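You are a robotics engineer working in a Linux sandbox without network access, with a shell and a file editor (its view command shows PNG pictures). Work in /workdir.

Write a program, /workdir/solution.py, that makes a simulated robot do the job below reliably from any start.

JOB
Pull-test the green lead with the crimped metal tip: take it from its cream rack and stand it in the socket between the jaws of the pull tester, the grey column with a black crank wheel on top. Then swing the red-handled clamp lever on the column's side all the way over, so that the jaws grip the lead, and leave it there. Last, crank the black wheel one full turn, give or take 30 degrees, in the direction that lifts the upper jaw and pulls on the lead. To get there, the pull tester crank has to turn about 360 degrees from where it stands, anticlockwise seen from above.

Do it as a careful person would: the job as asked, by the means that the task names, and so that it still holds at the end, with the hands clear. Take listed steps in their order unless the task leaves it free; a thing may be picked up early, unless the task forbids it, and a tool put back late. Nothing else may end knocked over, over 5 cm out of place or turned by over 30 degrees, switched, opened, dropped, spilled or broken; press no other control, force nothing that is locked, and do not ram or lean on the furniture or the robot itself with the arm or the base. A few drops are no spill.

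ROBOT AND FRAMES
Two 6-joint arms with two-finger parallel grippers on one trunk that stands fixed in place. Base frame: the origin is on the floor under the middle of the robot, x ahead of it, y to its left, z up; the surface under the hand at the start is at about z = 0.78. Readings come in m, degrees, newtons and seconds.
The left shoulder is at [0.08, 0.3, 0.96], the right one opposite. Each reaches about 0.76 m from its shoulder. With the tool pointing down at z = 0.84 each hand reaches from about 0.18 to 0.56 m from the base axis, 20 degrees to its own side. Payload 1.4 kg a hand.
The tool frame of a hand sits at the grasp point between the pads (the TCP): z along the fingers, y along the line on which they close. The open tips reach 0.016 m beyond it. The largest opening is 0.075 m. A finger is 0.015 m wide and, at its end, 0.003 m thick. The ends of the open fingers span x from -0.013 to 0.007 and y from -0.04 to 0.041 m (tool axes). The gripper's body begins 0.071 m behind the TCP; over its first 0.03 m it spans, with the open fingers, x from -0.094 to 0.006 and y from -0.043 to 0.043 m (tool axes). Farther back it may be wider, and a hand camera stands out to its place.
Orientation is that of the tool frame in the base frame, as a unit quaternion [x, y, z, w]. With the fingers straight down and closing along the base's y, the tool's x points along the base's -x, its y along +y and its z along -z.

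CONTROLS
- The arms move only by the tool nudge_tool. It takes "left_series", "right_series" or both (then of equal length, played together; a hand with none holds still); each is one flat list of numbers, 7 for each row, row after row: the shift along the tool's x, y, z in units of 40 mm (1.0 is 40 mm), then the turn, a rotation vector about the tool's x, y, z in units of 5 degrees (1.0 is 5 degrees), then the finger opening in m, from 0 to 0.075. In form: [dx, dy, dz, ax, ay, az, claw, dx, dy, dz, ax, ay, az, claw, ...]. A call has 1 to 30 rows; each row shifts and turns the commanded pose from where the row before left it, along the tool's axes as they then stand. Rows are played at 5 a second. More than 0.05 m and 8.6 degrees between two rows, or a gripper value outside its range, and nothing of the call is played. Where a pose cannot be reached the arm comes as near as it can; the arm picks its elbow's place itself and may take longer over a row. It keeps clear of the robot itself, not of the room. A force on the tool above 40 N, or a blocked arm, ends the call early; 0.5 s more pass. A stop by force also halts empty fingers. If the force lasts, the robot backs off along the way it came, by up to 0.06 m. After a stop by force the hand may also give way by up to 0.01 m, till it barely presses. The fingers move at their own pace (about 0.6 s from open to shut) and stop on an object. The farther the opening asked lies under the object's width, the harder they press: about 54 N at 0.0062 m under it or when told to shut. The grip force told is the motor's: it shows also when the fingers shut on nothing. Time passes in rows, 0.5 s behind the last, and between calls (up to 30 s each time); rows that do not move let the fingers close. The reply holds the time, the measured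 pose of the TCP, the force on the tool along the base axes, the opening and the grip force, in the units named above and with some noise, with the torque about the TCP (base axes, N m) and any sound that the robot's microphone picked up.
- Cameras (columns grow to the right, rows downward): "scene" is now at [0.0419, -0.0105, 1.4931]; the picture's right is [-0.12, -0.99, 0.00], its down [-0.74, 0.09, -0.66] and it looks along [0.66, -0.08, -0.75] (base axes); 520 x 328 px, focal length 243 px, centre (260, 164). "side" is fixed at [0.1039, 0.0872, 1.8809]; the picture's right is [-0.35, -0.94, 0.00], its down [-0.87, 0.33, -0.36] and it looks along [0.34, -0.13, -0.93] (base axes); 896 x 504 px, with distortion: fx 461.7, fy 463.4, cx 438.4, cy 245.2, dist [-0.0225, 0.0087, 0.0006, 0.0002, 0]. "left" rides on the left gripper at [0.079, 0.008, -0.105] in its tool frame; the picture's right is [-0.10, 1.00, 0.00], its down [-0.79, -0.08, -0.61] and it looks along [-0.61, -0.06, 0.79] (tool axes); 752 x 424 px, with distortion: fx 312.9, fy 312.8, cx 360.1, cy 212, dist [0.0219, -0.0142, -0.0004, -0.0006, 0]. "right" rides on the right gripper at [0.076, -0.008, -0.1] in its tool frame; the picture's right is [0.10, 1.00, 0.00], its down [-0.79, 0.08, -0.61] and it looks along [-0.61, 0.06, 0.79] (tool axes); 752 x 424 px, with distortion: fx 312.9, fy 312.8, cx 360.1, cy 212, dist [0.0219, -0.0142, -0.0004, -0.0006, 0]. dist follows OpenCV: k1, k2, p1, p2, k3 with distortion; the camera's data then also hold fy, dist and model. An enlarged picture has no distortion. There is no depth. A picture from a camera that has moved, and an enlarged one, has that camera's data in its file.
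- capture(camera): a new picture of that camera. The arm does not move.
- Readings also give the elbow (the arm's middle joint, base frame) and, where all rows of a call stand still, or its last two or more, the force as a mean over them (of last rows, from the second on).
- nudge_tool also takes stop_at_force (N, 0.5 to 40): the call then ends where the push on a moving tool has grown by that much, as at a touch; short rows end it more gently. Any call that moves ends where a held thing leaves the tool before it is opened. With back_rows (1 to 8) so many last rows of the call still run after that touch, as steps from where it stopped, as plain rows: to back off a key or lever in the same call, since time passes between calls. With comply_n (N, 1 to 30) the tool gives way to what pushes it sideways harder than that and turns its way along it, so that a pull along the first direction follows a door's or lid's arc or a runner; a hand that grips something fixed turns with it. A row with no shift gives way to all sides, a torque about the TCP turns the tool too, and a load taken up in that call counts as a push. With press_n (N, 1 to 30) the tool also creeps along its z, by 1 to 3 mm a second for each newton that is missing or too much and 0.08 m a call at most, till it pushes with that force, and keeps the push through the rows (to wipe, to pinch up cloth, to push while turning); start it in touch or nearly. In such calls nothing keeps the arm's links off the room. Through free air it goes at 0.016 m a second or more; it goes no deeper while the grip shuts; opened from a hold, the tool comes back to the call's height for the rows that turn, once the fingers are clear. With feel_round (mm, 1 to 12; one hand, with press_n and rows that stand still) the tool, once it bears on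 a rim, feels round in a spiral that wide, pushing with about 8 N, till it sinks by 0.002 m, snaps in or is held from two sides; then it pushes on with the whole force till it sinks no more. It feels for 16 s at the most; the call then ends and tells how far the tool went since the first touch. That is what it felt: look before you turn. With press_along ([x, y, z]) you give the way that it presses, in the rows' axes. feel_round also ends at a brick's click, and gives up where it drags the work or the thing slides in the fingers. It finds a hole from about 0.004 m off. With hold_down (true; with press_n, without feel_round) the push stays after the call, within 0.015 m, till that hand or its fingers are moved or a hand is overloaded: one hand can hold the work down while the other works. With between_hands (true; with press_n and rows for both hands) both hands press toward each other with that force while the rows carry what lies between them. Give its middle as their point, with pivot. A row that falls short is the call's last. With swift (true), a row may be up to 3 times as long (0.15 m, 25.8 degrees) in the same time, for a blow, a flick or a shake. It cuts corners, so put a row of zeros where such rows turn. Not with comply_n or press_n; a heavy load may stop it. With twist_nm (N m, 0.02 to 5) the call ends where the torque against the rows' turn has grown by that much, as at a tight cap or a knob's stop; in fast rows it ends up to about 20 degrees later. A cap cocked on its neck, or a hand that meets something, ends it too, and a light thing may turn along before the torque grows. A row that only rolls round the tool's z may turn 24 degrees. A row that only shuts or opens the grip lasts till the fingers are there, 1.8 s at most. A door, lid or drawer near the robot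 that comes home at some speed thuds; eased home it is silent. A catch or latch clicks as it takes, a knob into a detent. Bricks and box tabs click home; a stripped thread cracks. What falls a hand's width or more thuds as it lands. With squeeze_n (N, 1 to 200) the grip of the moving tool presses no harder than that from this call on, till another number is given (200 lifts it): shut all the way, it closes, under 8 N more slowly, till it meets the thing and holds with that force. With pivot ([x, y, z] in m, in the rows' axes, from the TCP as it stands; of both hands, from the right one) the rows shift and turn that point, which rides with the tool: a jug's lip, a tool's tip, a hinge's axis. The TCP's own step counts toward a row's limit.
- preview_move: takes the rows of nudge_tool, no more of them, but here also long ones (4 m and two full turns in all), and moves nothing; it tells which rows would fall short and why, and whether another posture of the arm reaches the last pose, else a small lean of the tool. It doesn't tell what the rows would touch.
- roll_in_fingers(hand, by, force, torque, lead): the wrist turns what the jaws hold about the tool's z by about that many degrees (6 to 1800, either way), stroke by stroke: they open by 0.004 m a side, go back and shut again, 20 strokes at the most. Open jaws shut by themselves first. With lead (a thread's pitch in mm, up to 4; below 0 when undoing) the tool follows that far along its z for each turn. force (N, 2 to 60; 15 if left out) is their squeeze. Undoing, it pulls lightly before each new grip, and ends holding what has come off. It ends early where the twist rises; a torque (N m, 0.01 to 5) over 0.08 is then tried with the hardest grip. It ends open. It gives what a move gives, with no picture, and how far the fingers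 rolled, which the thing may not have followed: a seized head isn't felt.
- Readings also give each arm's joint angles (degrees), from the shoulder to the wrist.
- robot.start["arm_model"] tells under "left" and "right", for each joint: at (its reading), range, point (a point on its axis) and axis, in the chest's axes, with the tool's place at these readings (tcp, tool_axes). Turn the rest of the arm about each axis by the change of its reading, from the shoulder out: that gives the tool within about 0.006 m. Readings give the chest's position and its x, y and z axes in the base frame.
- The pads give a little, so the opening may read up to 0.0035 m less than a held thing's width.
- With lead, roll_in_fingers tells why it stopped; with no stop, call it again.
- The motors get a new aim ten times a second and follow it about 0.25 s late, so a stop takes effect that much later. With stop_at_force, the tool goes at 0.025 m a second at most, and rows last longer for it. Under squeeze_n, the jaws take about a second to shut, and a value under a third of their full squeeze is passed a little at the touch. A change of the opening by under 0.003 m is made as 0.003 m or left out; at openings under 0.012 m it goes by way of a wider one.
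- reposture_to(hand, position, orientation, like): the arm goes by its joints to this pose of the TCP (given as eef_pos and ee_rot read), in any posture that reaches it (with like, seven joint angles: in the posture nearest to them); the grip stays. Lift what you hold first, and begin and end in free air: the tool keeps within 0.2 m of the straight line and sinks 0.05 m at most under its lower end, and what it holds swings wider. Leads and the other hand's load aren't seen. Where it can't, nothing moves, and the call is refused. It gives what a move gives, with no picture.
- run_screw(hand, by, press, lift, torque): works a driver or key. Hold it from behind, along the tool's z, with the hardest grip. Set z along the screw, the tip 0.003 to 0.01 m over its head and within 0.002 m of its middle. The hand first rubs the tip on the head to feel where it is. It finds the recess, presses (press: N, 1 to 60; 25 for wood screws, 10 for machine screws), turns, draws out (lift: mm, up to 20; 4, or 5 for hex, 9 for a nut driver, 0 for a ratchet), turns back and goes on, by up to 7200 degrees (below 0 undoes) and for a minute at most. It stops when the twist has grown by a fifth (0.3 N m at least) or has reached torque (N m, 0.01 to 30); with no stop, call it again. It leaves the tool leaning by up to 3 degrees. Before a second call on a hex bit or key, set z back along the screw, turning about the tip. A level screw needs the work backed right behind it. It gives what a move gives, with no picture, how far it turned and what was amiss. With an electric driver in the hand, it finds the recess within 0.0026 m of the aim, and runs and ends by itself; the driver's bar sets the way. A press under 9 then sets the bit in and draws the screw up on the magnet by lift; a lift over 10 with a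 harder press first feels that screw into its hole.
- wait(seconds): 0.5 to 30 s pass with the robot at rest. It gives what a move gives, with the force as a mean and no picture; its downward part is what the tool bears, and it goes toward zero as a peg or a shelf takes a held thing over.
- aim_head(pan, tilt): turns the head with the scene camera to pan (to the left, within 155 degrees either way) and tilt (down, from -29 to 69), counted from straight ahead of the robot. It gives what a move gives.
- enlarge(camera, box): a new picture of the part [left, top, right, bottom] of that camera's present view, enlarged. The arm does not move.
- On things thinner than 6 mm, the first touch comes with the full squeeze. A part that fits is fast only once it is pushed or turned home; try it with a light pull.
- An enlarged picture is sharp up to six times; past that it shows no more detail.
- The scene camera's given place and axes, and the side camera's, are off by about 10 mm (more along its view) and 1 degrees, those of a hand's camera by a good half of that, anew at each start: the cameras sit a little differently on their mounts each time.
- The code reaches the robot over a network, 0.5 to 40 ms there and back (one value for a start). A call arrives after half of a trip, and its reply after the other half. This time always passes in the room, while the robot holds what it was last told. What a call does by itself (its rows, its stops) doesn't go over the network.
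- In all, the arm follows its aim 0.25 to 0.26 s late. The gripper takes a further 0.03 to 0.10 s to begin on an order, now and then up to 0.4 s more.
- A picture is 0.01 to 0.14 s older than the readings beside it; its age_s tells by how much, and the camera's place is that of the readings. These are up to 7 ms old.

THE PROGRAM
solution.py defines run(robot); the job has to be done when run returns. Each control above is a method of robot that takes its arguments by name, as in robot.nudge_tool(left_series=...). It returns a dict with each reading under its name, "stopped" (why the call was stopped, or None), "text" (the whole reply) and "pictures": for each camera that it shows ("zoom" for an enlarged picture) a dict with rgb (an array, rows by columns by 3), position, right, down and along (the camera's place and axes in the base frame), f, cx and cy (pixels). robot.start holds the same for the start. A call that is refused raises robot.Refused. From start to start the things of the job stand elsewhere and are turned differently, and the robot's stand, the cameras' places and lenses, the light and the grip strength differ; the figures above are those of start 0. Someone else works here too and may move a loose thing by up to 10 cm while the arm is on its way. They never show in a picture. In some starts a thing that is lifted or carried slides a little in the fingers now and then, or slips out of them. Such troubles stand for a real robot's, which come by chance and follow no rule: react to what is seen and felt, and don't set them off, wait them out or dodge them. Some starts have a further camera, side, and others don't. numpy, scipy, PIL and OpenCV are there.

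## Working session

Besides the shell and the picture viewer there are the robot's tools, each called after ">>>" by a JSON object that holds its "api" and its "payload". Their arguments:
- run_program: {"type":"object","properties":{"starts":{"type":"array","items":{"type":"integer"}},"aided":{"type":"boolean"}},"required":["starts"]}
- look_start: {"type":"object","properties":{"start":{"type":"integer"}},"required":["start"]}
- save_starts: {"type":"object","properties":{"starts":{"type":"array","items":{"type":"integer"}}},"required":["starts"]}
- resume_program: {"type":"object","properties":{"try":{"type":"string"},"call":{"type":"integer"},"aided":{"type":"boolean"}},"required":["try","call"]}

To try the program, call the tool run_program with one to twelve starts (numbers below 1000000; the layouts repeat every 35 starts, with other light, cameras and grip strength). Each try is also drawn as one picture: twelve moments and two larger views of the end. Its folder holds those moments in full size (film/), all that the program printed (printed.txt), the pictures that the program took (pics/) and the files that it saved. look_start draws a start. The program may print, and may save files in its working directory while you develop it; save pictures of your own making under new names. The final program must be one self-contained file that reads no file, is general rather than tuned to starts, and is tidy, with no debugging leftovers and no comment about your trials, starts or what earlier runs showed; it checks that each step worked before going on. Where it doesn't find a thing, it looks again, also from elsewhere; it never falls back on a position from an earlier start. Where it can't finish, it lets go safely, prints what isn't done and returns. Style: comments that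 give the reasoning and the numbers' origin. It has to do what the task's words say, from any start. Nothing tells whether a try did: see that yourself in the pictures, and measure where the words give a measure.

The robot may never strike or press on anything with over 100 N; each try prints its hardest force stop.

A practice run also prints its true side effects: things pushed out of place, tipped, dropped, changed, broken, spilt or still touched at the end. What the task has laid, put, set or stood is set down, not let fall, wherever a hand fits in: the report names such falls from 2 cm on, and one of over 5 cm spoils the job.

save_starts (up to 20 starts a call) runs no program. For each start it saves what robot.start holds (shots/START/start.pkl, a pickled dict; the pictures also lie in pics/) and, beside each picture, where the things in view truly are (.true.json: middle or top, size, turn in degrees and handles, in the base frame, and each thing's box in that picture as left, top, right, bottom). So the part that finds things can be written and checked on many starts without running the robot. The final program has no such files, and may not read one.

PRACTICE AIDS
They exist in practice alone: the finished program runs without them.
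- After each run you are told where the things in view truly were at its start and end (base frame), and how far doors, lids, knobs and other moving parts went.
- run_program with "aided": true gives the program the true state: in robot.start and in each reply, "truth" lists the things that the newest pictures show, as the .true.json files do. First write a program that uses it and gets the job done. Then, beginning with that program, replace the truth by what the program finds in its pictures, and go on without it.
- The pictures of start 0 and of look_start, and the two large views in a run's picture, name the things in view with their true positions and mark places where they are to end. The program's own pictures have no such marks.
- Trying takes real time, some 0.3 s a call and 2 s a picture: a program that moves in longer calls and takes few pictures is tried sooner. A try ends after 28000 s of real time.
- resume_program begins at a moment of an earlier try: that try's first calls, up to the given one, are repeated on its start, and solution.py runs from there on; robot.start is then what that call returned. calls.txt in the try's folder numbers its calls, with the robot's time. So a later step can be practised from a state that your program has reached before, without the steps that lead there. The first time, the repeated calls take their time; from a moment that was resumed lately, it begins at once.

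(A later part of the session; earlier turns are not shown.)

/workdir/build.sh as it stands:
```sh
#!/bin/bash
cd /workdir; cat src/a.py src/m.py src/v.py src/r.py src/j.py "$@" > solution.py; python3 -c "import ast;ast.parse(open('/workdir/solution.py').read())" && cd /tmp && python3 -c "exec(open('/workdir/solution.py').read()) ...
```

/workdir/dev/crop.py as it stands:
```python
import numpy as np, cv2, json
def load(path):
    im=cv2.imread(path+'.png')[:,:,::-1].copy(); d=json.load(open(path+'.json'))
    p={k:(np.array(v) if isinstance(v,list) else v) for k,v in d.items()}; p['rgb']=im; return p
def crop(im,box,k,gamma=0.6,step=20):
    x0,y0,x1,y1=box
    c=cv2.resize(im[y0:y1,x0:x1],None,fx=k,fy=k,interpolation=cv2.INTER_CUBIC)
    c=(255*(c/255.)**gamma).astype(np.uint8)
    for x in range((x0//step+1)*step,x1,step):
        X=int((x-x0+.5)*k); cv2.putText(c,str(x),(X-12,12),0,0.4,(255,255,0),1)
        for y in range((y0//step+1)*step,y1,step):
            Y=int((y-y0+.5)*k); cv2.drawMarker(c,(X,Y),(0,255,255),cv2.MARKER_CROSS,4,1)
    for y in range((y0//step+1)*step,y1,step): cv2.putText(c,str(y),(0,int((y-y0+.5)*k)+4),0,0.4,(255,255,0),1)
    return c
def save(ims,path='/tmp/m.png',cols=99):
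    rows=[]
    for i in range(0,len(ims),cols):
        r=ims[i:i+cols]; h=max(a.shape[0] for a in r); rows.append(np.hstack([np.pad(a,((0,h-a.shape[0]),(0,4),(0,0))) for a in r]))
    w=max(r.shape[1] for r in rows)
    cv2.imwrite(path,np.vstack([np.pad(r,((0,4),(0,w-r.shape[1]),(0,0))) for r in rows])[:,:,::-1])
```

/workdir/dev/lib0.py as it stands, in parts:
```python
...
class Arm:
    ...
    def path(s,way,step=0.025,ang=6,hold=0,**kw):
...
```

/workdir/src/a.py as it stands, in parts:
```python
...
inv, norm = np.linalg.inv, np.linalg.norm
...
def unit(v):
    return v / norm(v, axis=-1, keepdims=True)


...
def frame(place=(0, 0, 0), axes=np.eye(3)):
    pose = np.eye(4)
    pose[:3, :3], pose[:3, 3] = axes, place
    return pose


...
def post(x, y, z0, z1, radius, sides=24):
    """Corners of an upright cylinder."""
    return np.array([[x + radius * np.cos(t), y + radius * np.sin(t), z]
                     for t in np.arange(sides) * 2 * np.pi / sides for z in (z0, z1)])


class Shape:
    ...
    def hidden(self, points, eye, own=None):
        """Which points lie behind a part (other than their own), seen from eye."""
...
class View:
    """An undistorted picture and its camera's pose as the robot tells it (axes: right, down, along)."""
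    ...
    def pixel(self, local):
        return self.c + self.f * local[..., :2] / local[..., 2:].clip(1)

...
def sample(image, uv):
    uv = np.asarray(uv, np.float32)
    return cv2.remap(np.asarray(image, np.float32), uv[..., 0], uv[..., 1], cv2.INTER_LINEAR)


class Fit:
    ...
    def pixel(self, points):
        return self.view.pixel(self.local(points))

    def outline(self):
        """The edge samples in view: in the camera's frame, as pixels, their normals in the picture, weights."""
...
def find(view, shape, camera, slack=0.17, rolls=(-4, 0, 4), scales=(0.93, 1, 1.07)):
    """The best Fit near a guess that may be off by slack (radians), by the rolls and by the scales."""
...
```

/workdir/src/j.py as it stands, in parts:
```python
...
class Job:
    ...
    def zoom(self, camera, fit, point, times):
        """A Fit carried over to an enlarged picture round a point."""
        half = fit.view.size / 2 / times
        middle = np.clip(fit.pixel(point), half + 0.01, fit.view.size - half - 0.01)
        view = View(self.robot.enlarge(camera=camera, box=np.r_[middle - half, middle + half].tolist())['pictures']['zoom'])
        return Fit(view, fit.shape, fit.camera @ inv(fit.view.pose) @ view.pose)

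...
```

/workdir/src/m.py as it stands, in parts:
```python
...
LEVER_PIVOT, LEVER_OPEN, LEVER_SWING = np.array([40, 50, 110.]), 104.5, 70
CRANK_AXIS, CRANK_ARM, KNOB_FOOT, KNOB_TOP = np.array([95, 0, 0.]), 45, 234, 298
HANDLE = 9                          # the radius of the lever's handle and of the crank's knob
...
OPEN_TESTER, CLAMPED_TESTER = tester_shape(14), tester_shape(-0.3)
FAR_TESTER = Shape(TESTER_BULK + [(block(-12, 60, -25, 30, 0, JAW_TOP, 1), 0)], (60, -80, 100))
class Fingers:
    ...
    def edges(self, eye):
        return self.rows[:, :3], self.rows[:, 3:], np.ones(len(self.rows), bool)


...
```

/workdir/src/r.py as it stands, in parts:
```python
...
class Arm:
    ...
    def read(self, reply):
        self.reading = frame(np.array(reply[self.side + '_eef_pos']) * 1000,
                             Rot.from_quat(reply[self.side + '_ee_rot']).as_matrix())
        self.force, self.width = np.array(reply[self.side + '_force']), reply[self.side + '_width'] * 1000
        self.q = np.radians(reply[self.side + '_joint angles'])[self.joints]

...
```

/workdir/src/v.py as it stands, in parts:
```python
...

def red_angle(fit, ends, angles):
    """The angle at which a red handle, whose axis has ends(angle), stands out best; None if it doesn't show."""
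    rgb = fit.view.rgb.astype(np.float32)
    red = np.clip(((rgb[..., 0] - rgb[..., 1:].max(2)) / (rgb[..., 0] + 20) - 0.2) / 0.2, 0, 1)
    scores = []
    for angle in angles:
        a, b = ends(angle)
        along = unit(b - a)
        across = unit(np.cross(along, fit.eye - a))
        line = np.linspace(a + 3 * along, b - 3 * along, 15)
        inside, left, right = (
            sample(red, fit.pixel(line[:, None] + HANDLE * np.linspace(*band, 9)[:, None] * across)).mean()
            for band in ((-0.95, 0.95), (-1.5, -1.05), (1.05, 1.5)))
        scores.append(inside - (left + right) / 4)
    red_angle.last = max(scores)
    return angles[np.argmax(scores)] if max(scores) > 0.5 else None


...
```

```bash
cd /workdir; cat runs/015_start0/log.txt | cut -c1-190
```

```text
0 calib 0.61 [ 0.7  2.   1.1 -0.2  0.1  0.7] 
1 survey [514.7  14.2 800. ] 0.46 
1 crank -97 0.93 lever 0 0.94 
6 go left True [301.7 300.2 986.1] [-0.5 -1.1 -3.2  0.1  0.2 -0.2]  F[-0.4 -0.7 -2. ] w75.1 L0.0 C-0.0
7 survey [267.  -79.1 780. ] 0.39 
13 go left True [260.2 -81.6 975.9] [-0.2  1.6  0.6 -0.2  0.2  0. ]  F[0.7 0.2 1. ] w24.1 L0.0 C-0.0
13 look left 0.42 [-13.5 -14.1  -1.2  -4.9  -2.1   2.5] 
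13 green -80.00 0.00 None False 
13 green -40.00 0.00 None False 
13 green 0.00 0.00 None False 
13 green 40.00 1.00 [ -0.   40.  106.2] ([ 34.6 100.1  56.4] [68.9 66.2 25.1]) 
16 go left True [259.7 -41.7 936.9] [-1.6 -1.7 -0.7  0.3 -0.3 -0. ]  F[-0.5 -3.2  0.1] w24.1 L0.0 C-0.0
16 look left 0.51 [-0.1 -0.3  0.9  0.  -0.2 -0.2] 
16 green 40.00 1.00 [  0.   40.1 106.3] ([ 33.  101.4  56.5] [70.9 66.8 25.2]) 
28 miss [-0.2  0.3 -0.2] 
29 look left 0.47 [1.1 0.6 0.7 0.  0.1 0.1] 
29 tip [ 1.6  0.4 -7.8] 0.90 
36 go left True [442.   22.7 995. ] [-5.2  1.6  1.9  0.6  0.2  0.2]  F[-4.5  2.3 -1.5] w0.9 L0.0 C-0.0
36     true lead [448.  29. 936.] 1 
36 look left 0.37 [10.9  1.1  5.   0.8 -1.2 -0.2] 
38 go left True [467.   22.5 993. ] [-3.9 -0.6  2.2  0.3 -0.2  0.2]  F[-2.8  1.2  0. ] w0.9 L0.0 C-0.0
42 go right True [ 397.2 -132.1 1010. ] [-2.7 -3.  -1.3 -0.2  0.7 -0.5]  F[-3.2 -1.4 -1.7] w75.1 L0.0 C-0.0
42     true lead [462.  24. 930.] 0 
42 look left 0.37 [ 0.4  0.2  0.2  0.   0.  -0.1] 
42 look right 0.30 [  2.3 -18.9  10.8  -1.7  -2.7   0.3] 
42   trace [-47.8   4.3  70.8] [-47.8   4.5 169.3] 1.00 
42   trace [-48.2   4.8  70.8] [-48.5   4.3 169.3] 1.00 
42 stereo [-48.4   4.3  70.9] [-48.4   4.6 169.4] moved [-0.7 -0.2  0.1] [-0.5  0.5  0.1] True ([ 36.8 101.3  57.7] [95.  82.9 34.4]) 
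47 go left True [512.4  23.3 992.9] [-1.9 -1.1  2.9 -0.1 -0.5  0.1]  F[-3.9  2.7 -1.9] w0.9 L0.0 C-0.0
47     true lead [510.  24. 931.] 2 
47 look left 0.40 [ 0.4  0.3  0.7  0.2 -0.1 -0.1] 
56 miss [ 0.2 -0.5  0.2] 
56     true lead [512.  23. 913.] 1 
56 look left 0.40 [ 0.9  1.1 -0.2  0.   0.1  0.1] 
56 look right 0.28 [ 0.1  0.1  0.1 -0.   0.   0. ] 
56   trace [ 1.2  1.8 54.1] [  0.8   3.8 152.6] 1.00 
56   trace [ 0.7  2.1 54.1] [  0.8   3.8 152.6] 1.00 
56 stereo [ 0.5  1.8 54.1] [  0.8   3.8 152.6] moved [-0.7  0.1 -0. ] [-0.1 -0.  -0. ] True ([34.4 94.4 54. ] [89.7 78.7 32.7]) 
59     true lead [512.  23. 913.] 1 
59 look left 0.40 [ 0.6  0.7 -0.1  0.   0.   0.1] 
59   foot [ 0.4  1.8 53.9] 
61     true lead [511.  22. 912.] 1 
61 look left 0.39 [ 0.3  0.7  0.1  0.  -0.   0.1] 
61   foot [ 0.   1.  53.2] 
64     true lead [511.  22. 912.] 1 
64 look left 0.38 [ 0.1 -0.1 -0.  -0.  -0.   0. ] 
64   foot [ 0.   0.8 53.2] 
72 miss [ 0.2 -0.   1. ] 
72     true lead [511.  21. 894.] 1 
72 look left 0.38 [-0.5 -0.6 -0.1 -0.  -0.  -0.1] 
72 look right 0.28 [-0.1  0.   0.   0.  -0.   0. ] 
72   trace [-0.2 -0.6 35.3] [  0.    1.6 133.7] 1.00 
72   trace [-0.6 -0.5 35.2] [  0.    1.5 133.7] 1.00 
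72 stereo [-0.7 -0.6 35.3] [  0.1   1.6 133.7] moved [-0.4  0.1  0. ] [ 0.  0. -0.] True ([ 38.2 101.7  58.2] [102.   88.8  37.8]) 
84 miss [-0.4  0.6 -0.4] 
84     true lead [512.  20. 872.] 2 
84 look left 0.36 [-0.8 -0.5  0.4 -0.  -0.  -0.1] 
84 release at [[  0.4  -1.4  12.9] [  0.7   1.1 111.4]] 
89 look left 0.39 [ 0.8  0.5 -0.7 -0.   0.1  0.2] 
89 stands [-0.1 -1.6 -0. ] [-0.1 -1.2 98.5] 0.98 [-0.1 -1.2 99.4] ([19.1 59.5 33. ] [60.3 55.3 21.5]) 
93 go right True [ 306.  -298.7  984.4] [ 2.8  0.8  0.6  0.3 -0.1  0.7]  F[ 1.3 -0.2  1. ] w75.1 L0.0 C-0.0
97 go left True [542.1 132.7 943. ] [ 0.7 -0.5  8.6  0.2 -0.6  0.3]  F[-0.1 -0.5  1.7] w40.0 L0.0 C-0.0
97 look left 0.29 [ 1.9  6.3  1.1  3.1 -3.5  0.2] 
97 lever 0 0.94 
110 miss [0.8 0.2 1.6] 
110 look left 0.27 [ 1.1  1.8  0.2  0.  -0.   0.2] 
113 drive 0 0  F[-2.1  3.2  2.8] w22.9 L0.2 C-0.0
114 drive 14 0.00  F[-1.6  0.6 -0.3] w18.6 L16.9 C-0.0
115 drive 24 0.00  F[ 4.2 -0.4  0.8] w18.6 L27.9 C-0.0
117 drive 32 0.00  F[ 5.2 -2.3  0.1] w18.6 L35.7 C-0.0
118 drive 38 0.00  F[ 6.  -1.2 -0.7] w18.6 L41.8 C-0.0
119 drive 43 0.00  F[ 3.2 -0.1 -2.9] w18.6 L46.6 C-0.0
120 drive 47 0.69  F[ 5.6 -1.4 -0.7] w18.6 L50.6 C-0.0
122 drive 50 2.10  F[ 3.6  0.2 -1.2] w18.6 L53.4 C-0.0
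123 drive 53 3.54  F[ 1.8  3.2 -2.5] w18.6 L55.9 C-0.0
124 drive 56 5.14  F[ 1.8  4.1 -3.3] w18.6 L58.4 C-0.0
126 drive 59 6.76  F[-1.   6.7 -4. ] w18.6 L61.1 C-0.0
127 drive 62 8.13  F[ 0.4  8.3 -1.9] w18.6 L64.2 C-0.0
128 drive 65 9.61  F[-3.3  9.4 -1.6] w18.6 L67.0 C-0.0
130 !! None heard: click 
130 drive 69 10.75  F[-2.4 12.2 -0.4] w18.6 L69.9 C-0.0
131 drive 69 14.36  F[-6.3 17.  -0.6] w18.6 L70.0 C-0.0
132 drive 70 17.08  F[-9.1 22.5  4.3] w18.6 L70.0 C-0.0
134 drive 71 17.08  F[-10.2  24.4   6.6] w18.6 L70.0 C-0.0
142 look left 0.37 [-2.8 -6.   1.  -4.  -0.6 -0.4] 
142 lever 71 68 0.94 
146 go left True [ 528.2   12.  1085. ] [-3.   0.4 -0.3 -0.1  0.2 -0. ]  F[-5.3  1.6 -3.1] w49.6 L68.8 C-0.0
146 look left 0.41 [-6.6 -0.5  2.2  0.9 -0.8  0.3] 
146 crank -91 0.85 
150 go left True [ 607.5  -28.2 1080. ] [-3.6 -0.2  3.6 -0.1 -0.1  0. ]  F[-5.9  2.6 -1.4] w49.6 L68.8 C-0.0
150 stroke -97 -52.00 18 [ 3.6  0.2 -3.6  0.1  0.1 -0. ] 
153 drive -99.00 0  F[-3.5  1.   0.6] w17.7 L68.8 C-0.0
154 drive -95.00 2.18  F[-4.6  3.2 -0.3] w17.4 L68.8 C5.0
155 drive -88.00 3.00  F[-10.5   4.7  -1.8] w17.4 L68.8 C8.7
157 drive -80.00 3.39  F[-10.3   4.1   0.1] w17.4 L68.8 C15.9
158 drive -73.00 4.14  F[-9.1  3.  -0.2] w17.4 L68.8 C22.7
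159 drive -65.00 4.69  F[-8.5  1.   1. ] w17.4 L68.8 C28.7
161 drive -57.00 5.12  F[-13.6   3.2  -0.6] w17.4 L68.8 C35.0
168 go left True [ 640.1  -19.8 1080. ] [-1.2 -1.5  3.8 -0.2 -0.4  0.1]  F[-6.9  2.3 -2.4] w50.5 L68.8 C37.8
168 stroke -53.00 -7.86 18 [ 1.2  1.5 -3.8  0.2  0.4 -0.1] 
171 drive -53.00 0  F[ 4.3 -1.4  2.2] w18.0 L68.8 C37.5
172 drive -51.00 3.52  F[0.  1.1 0.6] w17.4 L68.8 C37.6
174 drive -47.00 6.15  F[-6.4 -0.5  0.5] w17.4 L68.8 C39.1
176 drive -42.00 8.01  F[-6.2 -3.8  0.2] w17.4 L68.8 C42.7
177 drive -33.00 8.44  F[-9.2 -4.2 -1.1] w17.4 L68.8 C49.6
178 drive -25.00 9.26  F[-5.7 -6.2 -0.2] w17.4 L68.8 C57.1
180 !! stopped in row 4 (left hand): the arm was blocked (hand on something outside); the commanded pose is now the measured one stops so far: 1 | stopped in row 4 (left hand): the arm was b
182 !! None stops so far: 1 
183 !! None stops so far: 1 
185 !! None stops so far: 1 
185 go left True [ 653.9   -2.9 1080. ] [ 0.3  3.3  7.   0.1 -1.   1.9]  F[-5.3  1.4 -0.7] w49.6 L68.8 C60.0
185 stroke -25.00 23.00 16 [-0.3 -3.3 -7.  -0.1  1.  -1.9] 
188 !! None stops so far: 1 
188 drive -27.00 0  F[-0.1 -0.2  0.7] w17.7 L68.8 C61.1
189 !! None stops so far: 1 
189 drive -23.00 2.25  F[-3.2  1.6  0.3] w17.4 L68.8 C64.7
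191 !! None stops so far: 1 
191 drive -18.00 4.24  F[ 1.9 -3.1  2.4] w17.4 L68.8 C67.7
192 !! None stops so far: 1 
192 drive -13.00 6.00  F[ 3.8 -7.6  3.5] w17.4 L68.8 C71.8
194 !! None stops so far: 1 
194 drive -7.00 7.34  F[ 1.3 -7.3  3.5] w17.4 L68.8 C76.5
195 !! None stops so far: 1 
195 drive -1.00 8.75  F[-0.7 -8.4  1.4] w17.4 L68.8 C81.2
197 !! None stops so far: 1 
197 drive 5.00 10.16  F[  1.8 -10.7   2.2] w17.4 L68.8 C86.4
198 !! None stops so far: 1 
198 drive 13.00 10.99  F[ 1.  -9.6  1.6] w17.4 L68.8 C93.1
200 !! None stops so far: 1 
202 !! None stops so far: 1 
204 !! None stops so far: 1 
206 !! None stops so far: 1 
206 go left True [ 654.5   34.4 1080. ] [ 0.7  3.5  8.3 -0.1 -1.   1.8]  F[-1.3 -0.4 -0.2] w49.9 L68.8 C105.6
206 stroke 24.00 71.80 18 [-0.7 -3.5 -8.3  0.1  1.  -1.8] 
209 !! None stops so far: 1 
209 drive 24.00 0  F[ 1.3 -1.7  1.4] w18.0 L68.8 C105.7
211 !! None stops so far: 1 
211 drive 31.00 0.97  F[ 2.2 -1.1  0.7] w18.0 L68.8 C111.1
212 !! None stops so far: 1 
212 drive 36.00 2.55  F[ 4.8 -2.9  1.1] w17.7 L68.8 C115.3
213 !! None stops so far: 1 
213 drive 41.00 4.21  F[ 7.5 -4.3  1.8] w17.7 L68.8 C118.8
215 !! None stops so far: 1 
215 drive 46.00 6.23  F[ 9.6 -6.2  1.3] w17.7 L68.8 C122.7
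216 !! None stops so far: 1 
216 drive 50.00 8.32  F[ 8.2 -6.   2. ] w17.7 L68.8 C127.0
217 !! None stops so far: 1 
217 drive 57.00 9.51  F[11.  -6.1  1.9] w18.0 L68.8 C131.9
219 !! None stops so far: 1 
219 drive 67.00 9.26  F[11.3 -5.4  2.1] w18.0 L68.8 C141.0
220 !! None stops so far: 1 
222 !! None stops so far: 1 
223 !! None stops so far: 1 
226 !! None stops so far: 1 
226 go left True [ 627.5   59.1 1080. ] [-0.5  3.3  3.   0.3 -0.6  1.8]  F[-3.6  0.3 -0.9] w49.9 L68.8 C145.9
226 stroke 72.00 119.75 20 [ 0.5 -3.3 -3.  -0.3  0.6 -1.8] 
228 !! None stops so far: 1 
228 drive 74.00 0  F[ 2.6 -0.8  2.5] w17.7 L68.8 C145.9
230 !! None stops so far: 1 
230 drive 84.00 0.00  F[ 4.8 -0.9  2.9] w17.7 L68.8 C154.3
231 !! None stops so far: 1 
231 drive 93.00 0.49  F[ 5.6 -1.3  3.4] w17.7 L68.8 C161.9
232 !! None stops so far: 1 
232 drive 99.00 2.08  F[ 6.5 -1.2  2. ] w17.7 L68.8 C167.6
234 !! None stops so far: 1 
234 drive 104.00 4.52  F[ 5.7 -0.6  1.3] w17.7 L68.8 C171.2
235 !! None stops so far: 1 
235 drive 109.00 6.47  F[ 4.7  1.6 -0.8] w17.7 L68.8 C175.6
237 !! None stops so far: 1 
237 drive 115.00 8.17  F[ 1.8  6.6 -0.7] w17.7 L68.8 C180.6
238 !! None stops so far: 1 
238 drive 117.00 9.28  F[2.4 7.5 0. ] w17.7 L68.8 C181.9
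239 !! None stops so far: 1 
241 !! None stops so far: 1 
243 !! None stops so far: 1 
245 !! None stops so far: 1 
245 go left True [ 592.4   56.3 1080. ] [-0.9  1.5  6.3 -0.  -0.9  1.5]  F[-3.3  1.2 -0.3] w49.6 L68.8 C182.3
245 stroke 118.00 154.25 20 [ 0.9 -1.5 -6.3  0.   0.9 -1.5] 
248 !! None stops so far: 1 
248 drive 110.00 0  F[-3.   2.3  0.9] w18.0 L68.8 C183.2
249 !! None stops so far: 1 
249 drive 110.00 4  F[ 4.3 -0.1  3.7] w17.7 L68.8 C183.6
251 !! None stops so far: 1 
251 drive 112.00 8  F[3.  5.  1.1] w17.7 L68.8 C183.8
253 !! None stops so far: 1 
253 drive 115.00 11.51  F[6.7 7.5 2.8] w17.7 L68.8 C185.2
254 !! None stops so far: 1 
254 drive 119.00 14.66  F[ 4.6 10.5  3.6] w17.7 L68.8 C187.0
256 !! None stops so far: 1 
256 drive 122.00 17.85  F[ 2.4 15.6  2.6] w18.0 L68.8 C189.3
258 !! None stops so far: 1 
258 drive 125.00 21.26  F[-0.1 20.8  2.6] w18.0 L68.8 C190.0
260 !! None stops so far: 1 
260 drive 127.00 24.00  F[-5.  25.8  2.1] w18.0 L68.8 C190.5
261 !! stopped in row 5 (left hand): the arm was blocked (hand on something outside); the commanded pose is now the measured one stops so far: 2 | stopped in row 5 (left hand): the arm was b
263 !! None stops so far: 2 
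265 !! None stops so far: 2 
266 !! None stops so far: 2 
266 go left True [ 586.5   52.5 1080. ] [-0.7 -2.4  5.3 -2.  -0.2 -1.4]  F[-5.1  2.3 -2. ] w50.5 L68.8 C189.8
266 stroke 127.00 172.33 20 [ 0.7  2.4 -5.3  2.   0.2  1.4] 
269 !! None stops so far: 2 
269 drive 115.00 0  F[1.7 1.8 1.4] w18.3 L68.8 C192.8
270 !! None stops so far: 2 
270 drive 115.00 4  F[0.4 2.1 1.4] w18.3 L68.8 C192.8
272 !! None stops so far: 2 
272 drive 117.00 8  F[ 3.2  4.5 -0.1] w18.0 L68.8 C192.9
274 !! None stops so far: 2 
274 drive 119.00 11.72  F[5.6 9.6 2.2] w18.0 L68.8 C193.5
276 !! None stops so far: 2 
276 drive 123.00 14.67  F[ 7.8 13.3  2.5] w17.7 L68.8 C195.5
278 !! None stops so far: 2 
278 drive 128.00 17.09  F[ 6.9 16.8  3.4] w17.7 L68.8 C198.6
279 !! None stops so far: 2 
279 drive 133.00 19.39  F[ 3.5 21.7  4. ] w17.7 L68.8 C202.4
281 !! None stops so far: 2 
281 drive 137.00 21.98  F[ 0.4 25.2  4.3] w17.7 L68.8 C205.9
282 !! stopped in row 5 (left hand): the arm was blocked (hand on something outside); the commanded pose is now the measured one stops so far: 3 | stopped in row 5 (left hand): the arm was b
283 !! None stops so far: 3 
285 !! None stops so far: 3 
286 !! None stops so far: 3 
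287 !! None stops so far: 3 
287 go left True [ 580.6   47.3 1080. ] [-1.3 -2.4  0.  -0.6  0.3 -1.2]  F[-2.9  1.4 -1.5] w49.9 L68.8 C206.1
287 stroke 137.00 179.00 20 [ 1.3  2.4 -0.   0.6 -0.3  1.2] 
290 !! None stops so far: 3 
290 drive 128.00 0  F[-1.   2.2  0.4] w18.0 L68.8 C209.4
292 !! None stops so far: 3 
292 drive 129.00 4  F[4.3 2.1 3.2] w17.7 L68.8 C210.0
293 !! None stops so far: 3 
293 drive 131.00 7.39  F[4.6 6.4 2. ] w17.7 L68.8 C210.9
295 !! None stops so far: 3 
295 drive 136.00 9.62  F[ 2.7 11.3  1.1] w17.4 L68.8 C213.9
297 !! None stops so far: 3 
297 drive 143.00 10.75  F[ 1.6 12.2  2.7] w17.4 L68.8 C220.3
298 !! None stops so far: 3 
298 drive 150.00 12.20  F[-0.1 14.5  3.9] w17.4 L68.8 C226.6
299 !! None stops so far: 3 
299 drive 156.00 13.87  F[-4.5 16.8  2.3] w17.4 L68.8 C233.4
301 !! None stops so far: 3 
304 !! None stops so far: 3 
305 !! None stops so far: 3 
307 !! None stops so far: 3 
307 go left True [ 569.2    7.3 1080. ] [-2.9 -5.4 -5.3 -0.   1.  -0.8]  F[-3.   0.3 -1.3] w50.5 L68.8 C280.2
307 stroke 192.00 227.50 20 [ 2.9  5.4  5.3  0.  -1.   0.8] 
310 !! None stops so far: 3 
310 drive 195.00 0  F[-4.9  1.6 -0.3] w17.4 L68.8 C280.1
312 !! None stops so far: 3 
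312 drive 199.00 2.45  F[-7.1  5.5  0.8] w17.4 L68.8 C283.6
313 !! None stops so far: 3 
313 drive 203.00 5.02  F[-8.1  7.4 -0.5] w17.4 L68.8 C287.2
315 !! None stops so far: 3 
315 drive 206.00 8.01  F[-9.   9.7 -0.1] w17.4 L68.8 C290.5
316 !! None stops so far: 3 
316 drive 216.00 7.98  F[-10.3  10.3  -0.7] w17.1 L68.8 C298.9
317 !! None stops so far: 3 
317 drive 225.00 8.19  F[-11.5   9.1  -0.8] w17.1 L68.8 C309.3
319 !! None stops so far: 3 
320 !! None stops so far: 3 
322 !! None stops so far: 3 
324 !! None stops so far: 3 
324 go left True [ 582.9  -16.8 1080. ] [-3.  -6.1 -7.2  0.2  1.1 -0.8]  F[-3.   1.1 -2.3] w50.2 L68.8 C312.0
324 stroke 228.00 263.00 20 [ 3.   6.1  7.2 -0.2 -1.1  0.8] 
327 !! None stops so far: 3 
327 drive 230.00 0  F[-2.5  1.  -0.6] w17.1 L68.8 C312.0
328 !! None stops so far: 3 
328 drive 235.00 2.24  F[-4.9  4.2 -0.7] w16.5 L68.8 C316.6
330 !! None stops so far: 3 
330 drive 239.00 5.13  F[-9.   5.6 -1.6] w16.5 L68.8 C320.3
331 !! None stops so far: 3 
331 drive 243.00 7.54  F[-12.5   6.8  -1.6] w16.8 L68.8 C324.5
332 !! None stops so far: 3 
332 drive 251.00 8.19  F[-12.9   7.3   0.1] w16.8 L68.8 C331.2
334 !! None stops so far: 3 
334 drive 261.00 7.73  F[-11.3   4.7  -1. ] w16.8 L68.8 C340.3
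335 !! None stops so far: 3 
337 !! None stops so far: 3 
338 !! None stops so far: 3 
340 !! None stops so far: 3 
340 go left True [ 528.2   12.  1085. ] [-0.2 -7.4 -3.4 -0.4  0.4 -0.7]  F[ 3.4 -2.7  1.4] w49.6 L68.8 C343.3
340 look left 0.42 [ 0.4 -0.2 -0.   0.1 -0.  -0.1] 
340 crank -107 0.83 
345 !! None stops so far: 3 
345 go left True [301.7 300.2 986.1] [ 5.5 -1.   1.5 -0.2 -0.2 -0.8]  F[ 1.1 -1.3  0.8] w49.6 L68.8 C343.3
346 !! None stops so far: 3 
346 survey [514.7  14.2 800. ] 0.46 
346 crank -110 0.92 lever 68 0.93 
```

View /workdir/runs/015_start0/film.png

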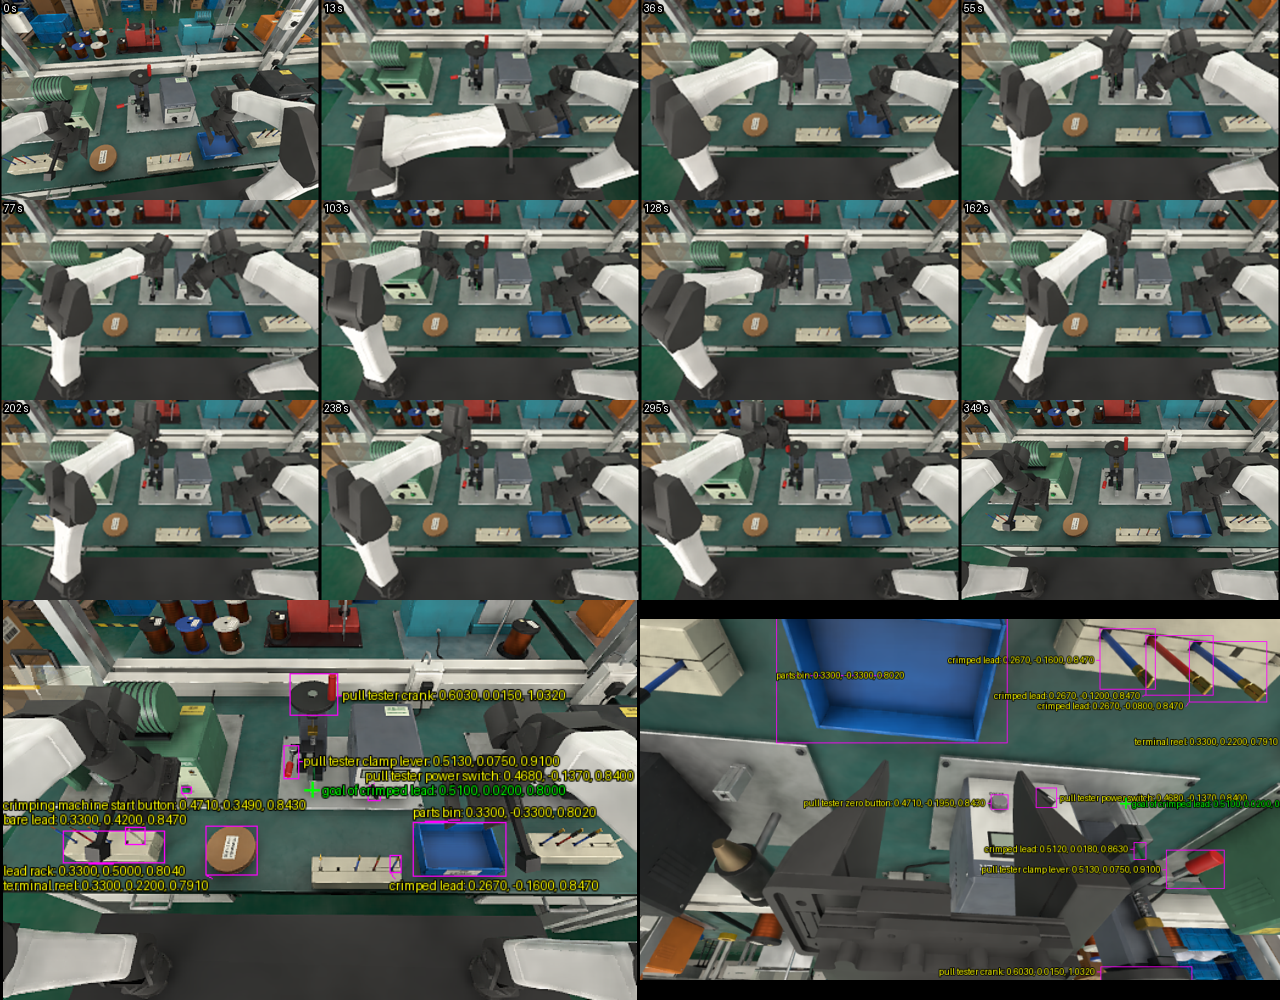

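```bash
cd /workdir; ls runs/015_start0/pics | grep -E "zoom|scene" | grep png | tr '\n' ' '; cat > dev/lib.py <<'EOF'
import sys,pickle,json,time,glob
sys.path.insert(0,'/workdir/dev')
for _f in 'amvrj': exec(open(f'/workdir/src/{_f}.py').read())
from crop import load,save
np.set_printoptions(precision=1,suppress=True,linewidth=170)
def over(fit,k=2,box=None,extra=None):
    x0,y0,x1,y1=box or (0,0,*fit.view.size)
    im=cv2.resize(fit.view.rgb[y0:y1,x0:x1],None,fx=k,fy=k,interpolation=cv2.INTER_CUBIC); im=(255*(im/255.)**.7).astype(np.uint8)
    for uv in fit.outline()[1]: cv2.circle(im,tuple(((uv-[x0,y0]+.5)*k).astype(int)),1,(255,255,0),-1)
    if extra is not None:
        for uv in fit.pixel(extra): cv2.circle(im,tuple(((uv-[x0,y0]+.5)*k).astype(int)),1,(0,255,255),-1)
    return im
EOF
cat > dev/s5.py <<'EOF'
from lib import *
z=sorted(glob.glob('/workdir/runs/015_start0/pics/*zoom.png'))[0][:-4]
v=View(load(z)); f=find(v,FAR_TESTER,inv(frame([510,20,800]))@v.pose,0.03); print(f.score,f.eye,(inv(frame([510,20,800]))@v.pose)[:3,3])
g=find(v,OPEN_TESTER,f.camera,0.01); print(g.score,g.eye)
save([over(x,3,(130,10,390,328),post(95,-45,234,298,9)) for x in(f,g)])
EOF
cd dev; python3 s5.py
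```

```text
000_scene.png 002_scene.png 003_zoom.png 007_scene.png 008_zoom.png 038_zoom.png 051_zoom.png 070_zoom.png 263_scene.png 264_zoom.png 0.45801460508809555 [-472.2  -21.9  674.7] [-477.8  -20.   680.5]
0.35882569593766456 [-471.   -21.6  676.5]
```

View /tmp/m.png

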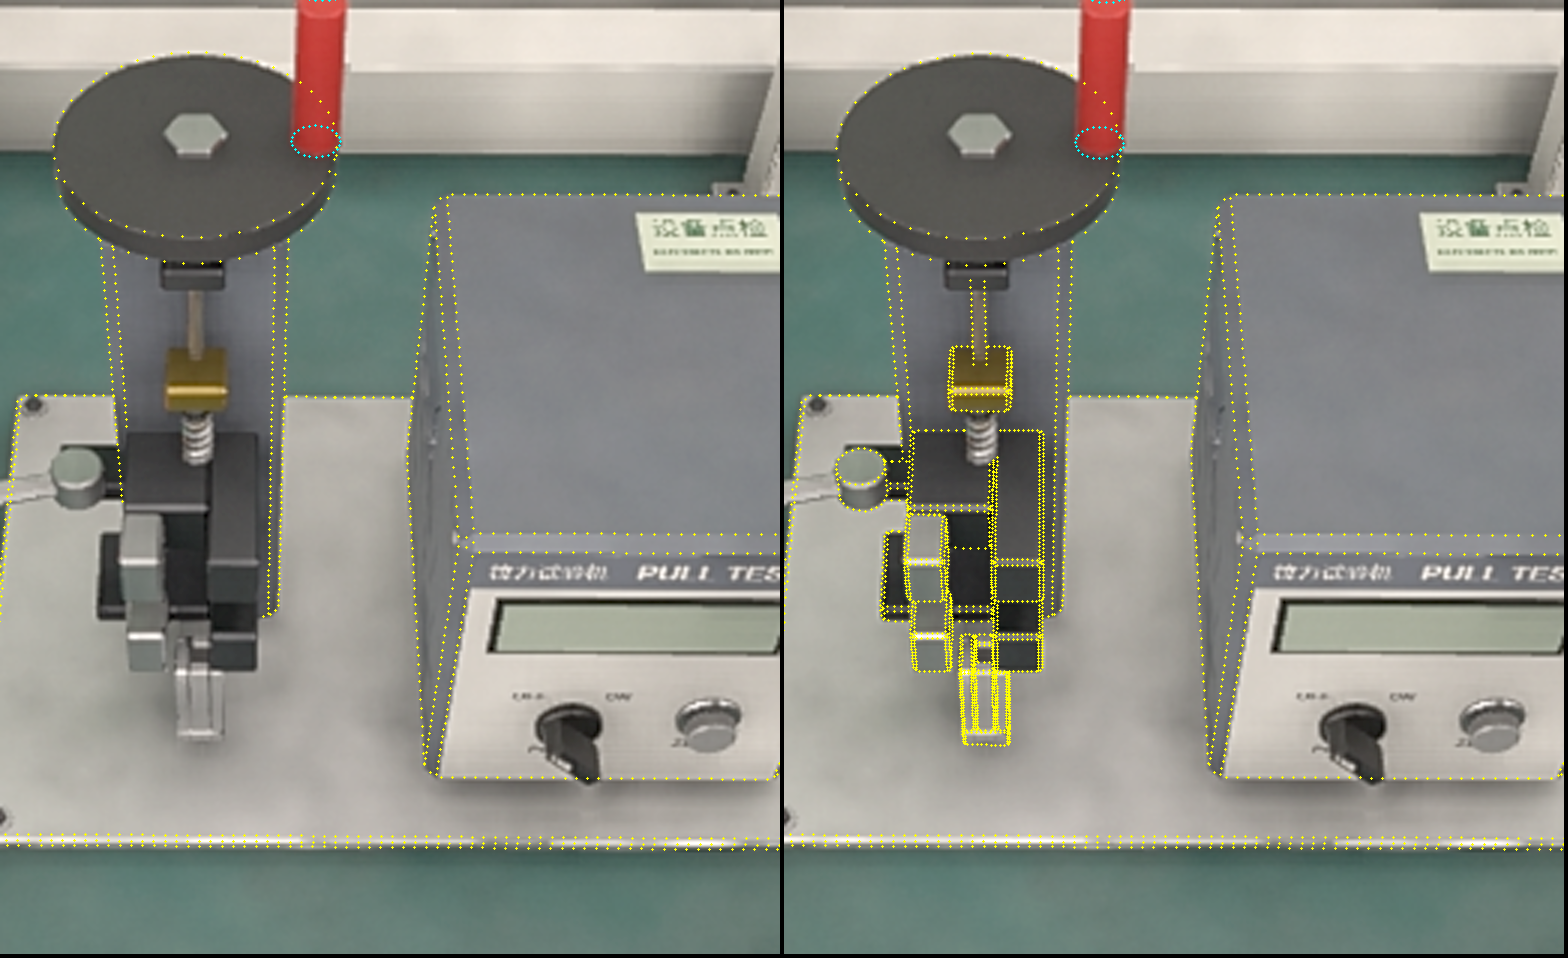

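```bash
cd /workdir/dev; cat > s6.py <<'EOF'
from lib import *
eye=np.array([-472.,-22,675])
p,w,r=FAR_TESTER.edges(eye)
for z in (222,234): 
    m=np.abs(p[:,2]-z)<.1; print(z,m.sum(),(np.abs(FAR_TESTER.at[:,2]-z)<.1).sum(),p[m][:,0].min() if m.any() else None)
S=FAR_TESTER; i=np.flatnonzero(np.abs(S.at[:,2]-222)<.1); print(S.at[i][:3],S.n1[i][:3],S.n2[i][:3]); print(S.hidden(S.at[i],eye,S.part[i]).mean())
EOF
python3 s6.py
```

```text
222 22 48 42.45148280166985
234 48 48 42.45148280166985
[[ 65.8 -43.8 222. ]
 [ 60.3 -39.6 222. ]
 [ 78.1 -49.9 222. ]] [[-0.6 -0.8  0. ]
 [-0.6 -0.8  0. ]
 [-0.4 -0.9  0. ]] [[ 0.  0. -1.]
 [ 0.  0. -1.]
 [ 0.  0. -1.]]
0.0
```

```bash
cd /workdir; python3 - <<'EOF'
s=open('src/v.py').read()
s=s[:s.index('def red_angle')]+'''def red_handle(fit, a, b):
    """Which of the rods from a[i] to b[i] has red just inside its outline and none outside; None if none has."""
    rgb = fit.view.rgb.astype(np.float32)
    red = np.clip(((rgb[..., 0] - rgb[..., 1:].max(2)) / (rgb[..., 0] + 20) - 0.2) / 0.2, 0, 1)
    along = unit(b - a)
    across = unit(np.cross(along, fit.eye - a))
    rim = [(a + t * (b - a) + side * HANDLE * across, side * across)
           for t in np.linspace(0.05, 0.95, 10) for side in (-1, 1)]
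    for end, way in ((a, -along), (b, along)):      # the outline has the far half of an end that faces the camera
        bulge = np.cross(along, across) * np.sign(((fit.eye - end) * way).sum(1, keepdims=True))
        rim += [(end + HANDLE * (np.cos(t) * across + np.sin(t) * bulge), way) for t in np.radians([45, 75, 105, 135])]
    points, outward = (np.stack(column, 1) for column in zip(*rim))
    scores = np.mean([sample(red, fit.pixel(points - d * outward)) - sample(red, fit.pixel(points + d * outward))
                      for d in (1, 2.2, 3.5)], (0, 2))
    red_handle.last = scores.max()
    return scores.argmax() if scores.max() > 0.35 else None


def round_about(centre, angle, radius):
    angle = np.radians(angle)
    return centre + np.stack([radius * np.cos(angle), radius * np.sin(angle), 0 * angle], -1)


def lever_angle(fit):
    """How far the lever has been swung, or None; its red handle lies 46 to 82 from the pivot."""
    angles = np.arange(-10., 81)
    best = red_handle(fit, *(round_about(LEVER_PIVOT, LEVER_OPEN + angles, radius) for radius in (46, 82)))
    return None if best is None else angles[best]


def knob_place(fit, about, span, play=0):
    """The crank's angle within span of about, and its knob's radius if the camera may be off by play; or None."""
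    angles, radii = (grid.ravel() for grid in np.meshgrid(about + np.arange(-span, span + 1.),
                                                          CRANK_ARM + np.arange(-play, play + 1.)))
    feet = round_about(CRANK_AXIS, angles, radii)
    best = red_handle(fit, feet + [0, 0, KNOB_FOOT], feet + [0, 0, KNOB_TOP])
    return None if best is None else (angles[best], radii[best])
'''
open('src/v.py','w').write(s)
EOF
cat > dev/s7.py <<'EOF'
import lib
from lib import *
P='/workdir/runs/015_start0/pics/'
print([os for os in sorted(glob.glob(P+'*left.png'))][-5:])
T=inv(frame([510,20,800]))
fits=[]
for z in ('003_zoom','264_zoom'):
    v=View(load(P+z)); fits.append(find(v,FAR_TESTER,T@v.pose,0.03))
for n in [sorted(glob.glob(P+'*left.png'))[i] for i in (-2,-1)]:
    v=View(load(n[:-4])); fits.append(find(v,CLAMPED_TESTER,T@v.pose))
for top in (290,292,294,296,298):
    lib.KNOB_TOP=top
    print(top,[(knob_place(f,0,180),round(float(red_handle.last),2)) for f in fits])
print([(lever_angle(f),red_handle.last) for f in fits])
save([over(fits[2],1.5),cv2.resize(load('/workdir/runs/013_start0/pics/115_left')['rgb'],None,fx=1.5,fy=1.5)],cols=1)
EOF
cd dev; python3 s7.py
```

```text
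['/workdir/runs/015_start0/pics/089_left.png', '/workdir/runs/015_start0/pics/101_left.png', '/workdir/runs/015_start0/pics/127_left.png', '/workdir/runs/015_start0/pics/130_left.png', '/workdir/runs/015_start0/pics/260_left.png']
290 [((np.float64(-90.0), np.float64(45.0)), 0.9), ((np.float64(-107.0), np.float64(45.0)), 0.9), ((np.float64(-91.0), np.float64(45.0)), 0.96), ((np.float64(-109.0), np.float64(45.0)), 0.95)]
292 [((np.float64(-91.0), np.float64(45.0)), 0.95), ((np.float64(-108.0), np.float64(45.0)), 0.94), ((np.float64(-91.0), np.float64(45.0)), 0.96), ((np.float64(-108.0), np.float64(45.0)), 0.95)]
294 [((np.float64(-92.0), np.float64(45.0)), 0.92), ((np.float64(-109.0), np.float64(45.0)), 0.89), ((np.float64(-91.0), np.float64(45.0)), 0.87), ((np.float64(-108.0), np.float64(45.0)), 0.87)]
296 [((np.float64(-93.0), np.float64(45.0)), 0.84), ((np.float64(-109.0), np.float64(45.0)), 0.82), ((np.float64(-91.0), np.float64(45.0)), 0.77), ((np.float64(-108.0), np.float64(45.0)), 0.76)]
298 [((np.float64(-92.0), np.float64(45.0)), 0.8), ((np.float64(-109.0), np.float64(45.0)), 0.79), ((np.float64(-91.0), np.float64(45.0)), 0.77), ((np.float64(-109.0), np.float64(45.0)), 0.76)]
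[(np.float64(0.0), np.float32(0.87646675)), (np.float64(68.0), np.float32(0.9336279)), (None, np.float32(0.0)), (None, np.float32(0.0))]
```

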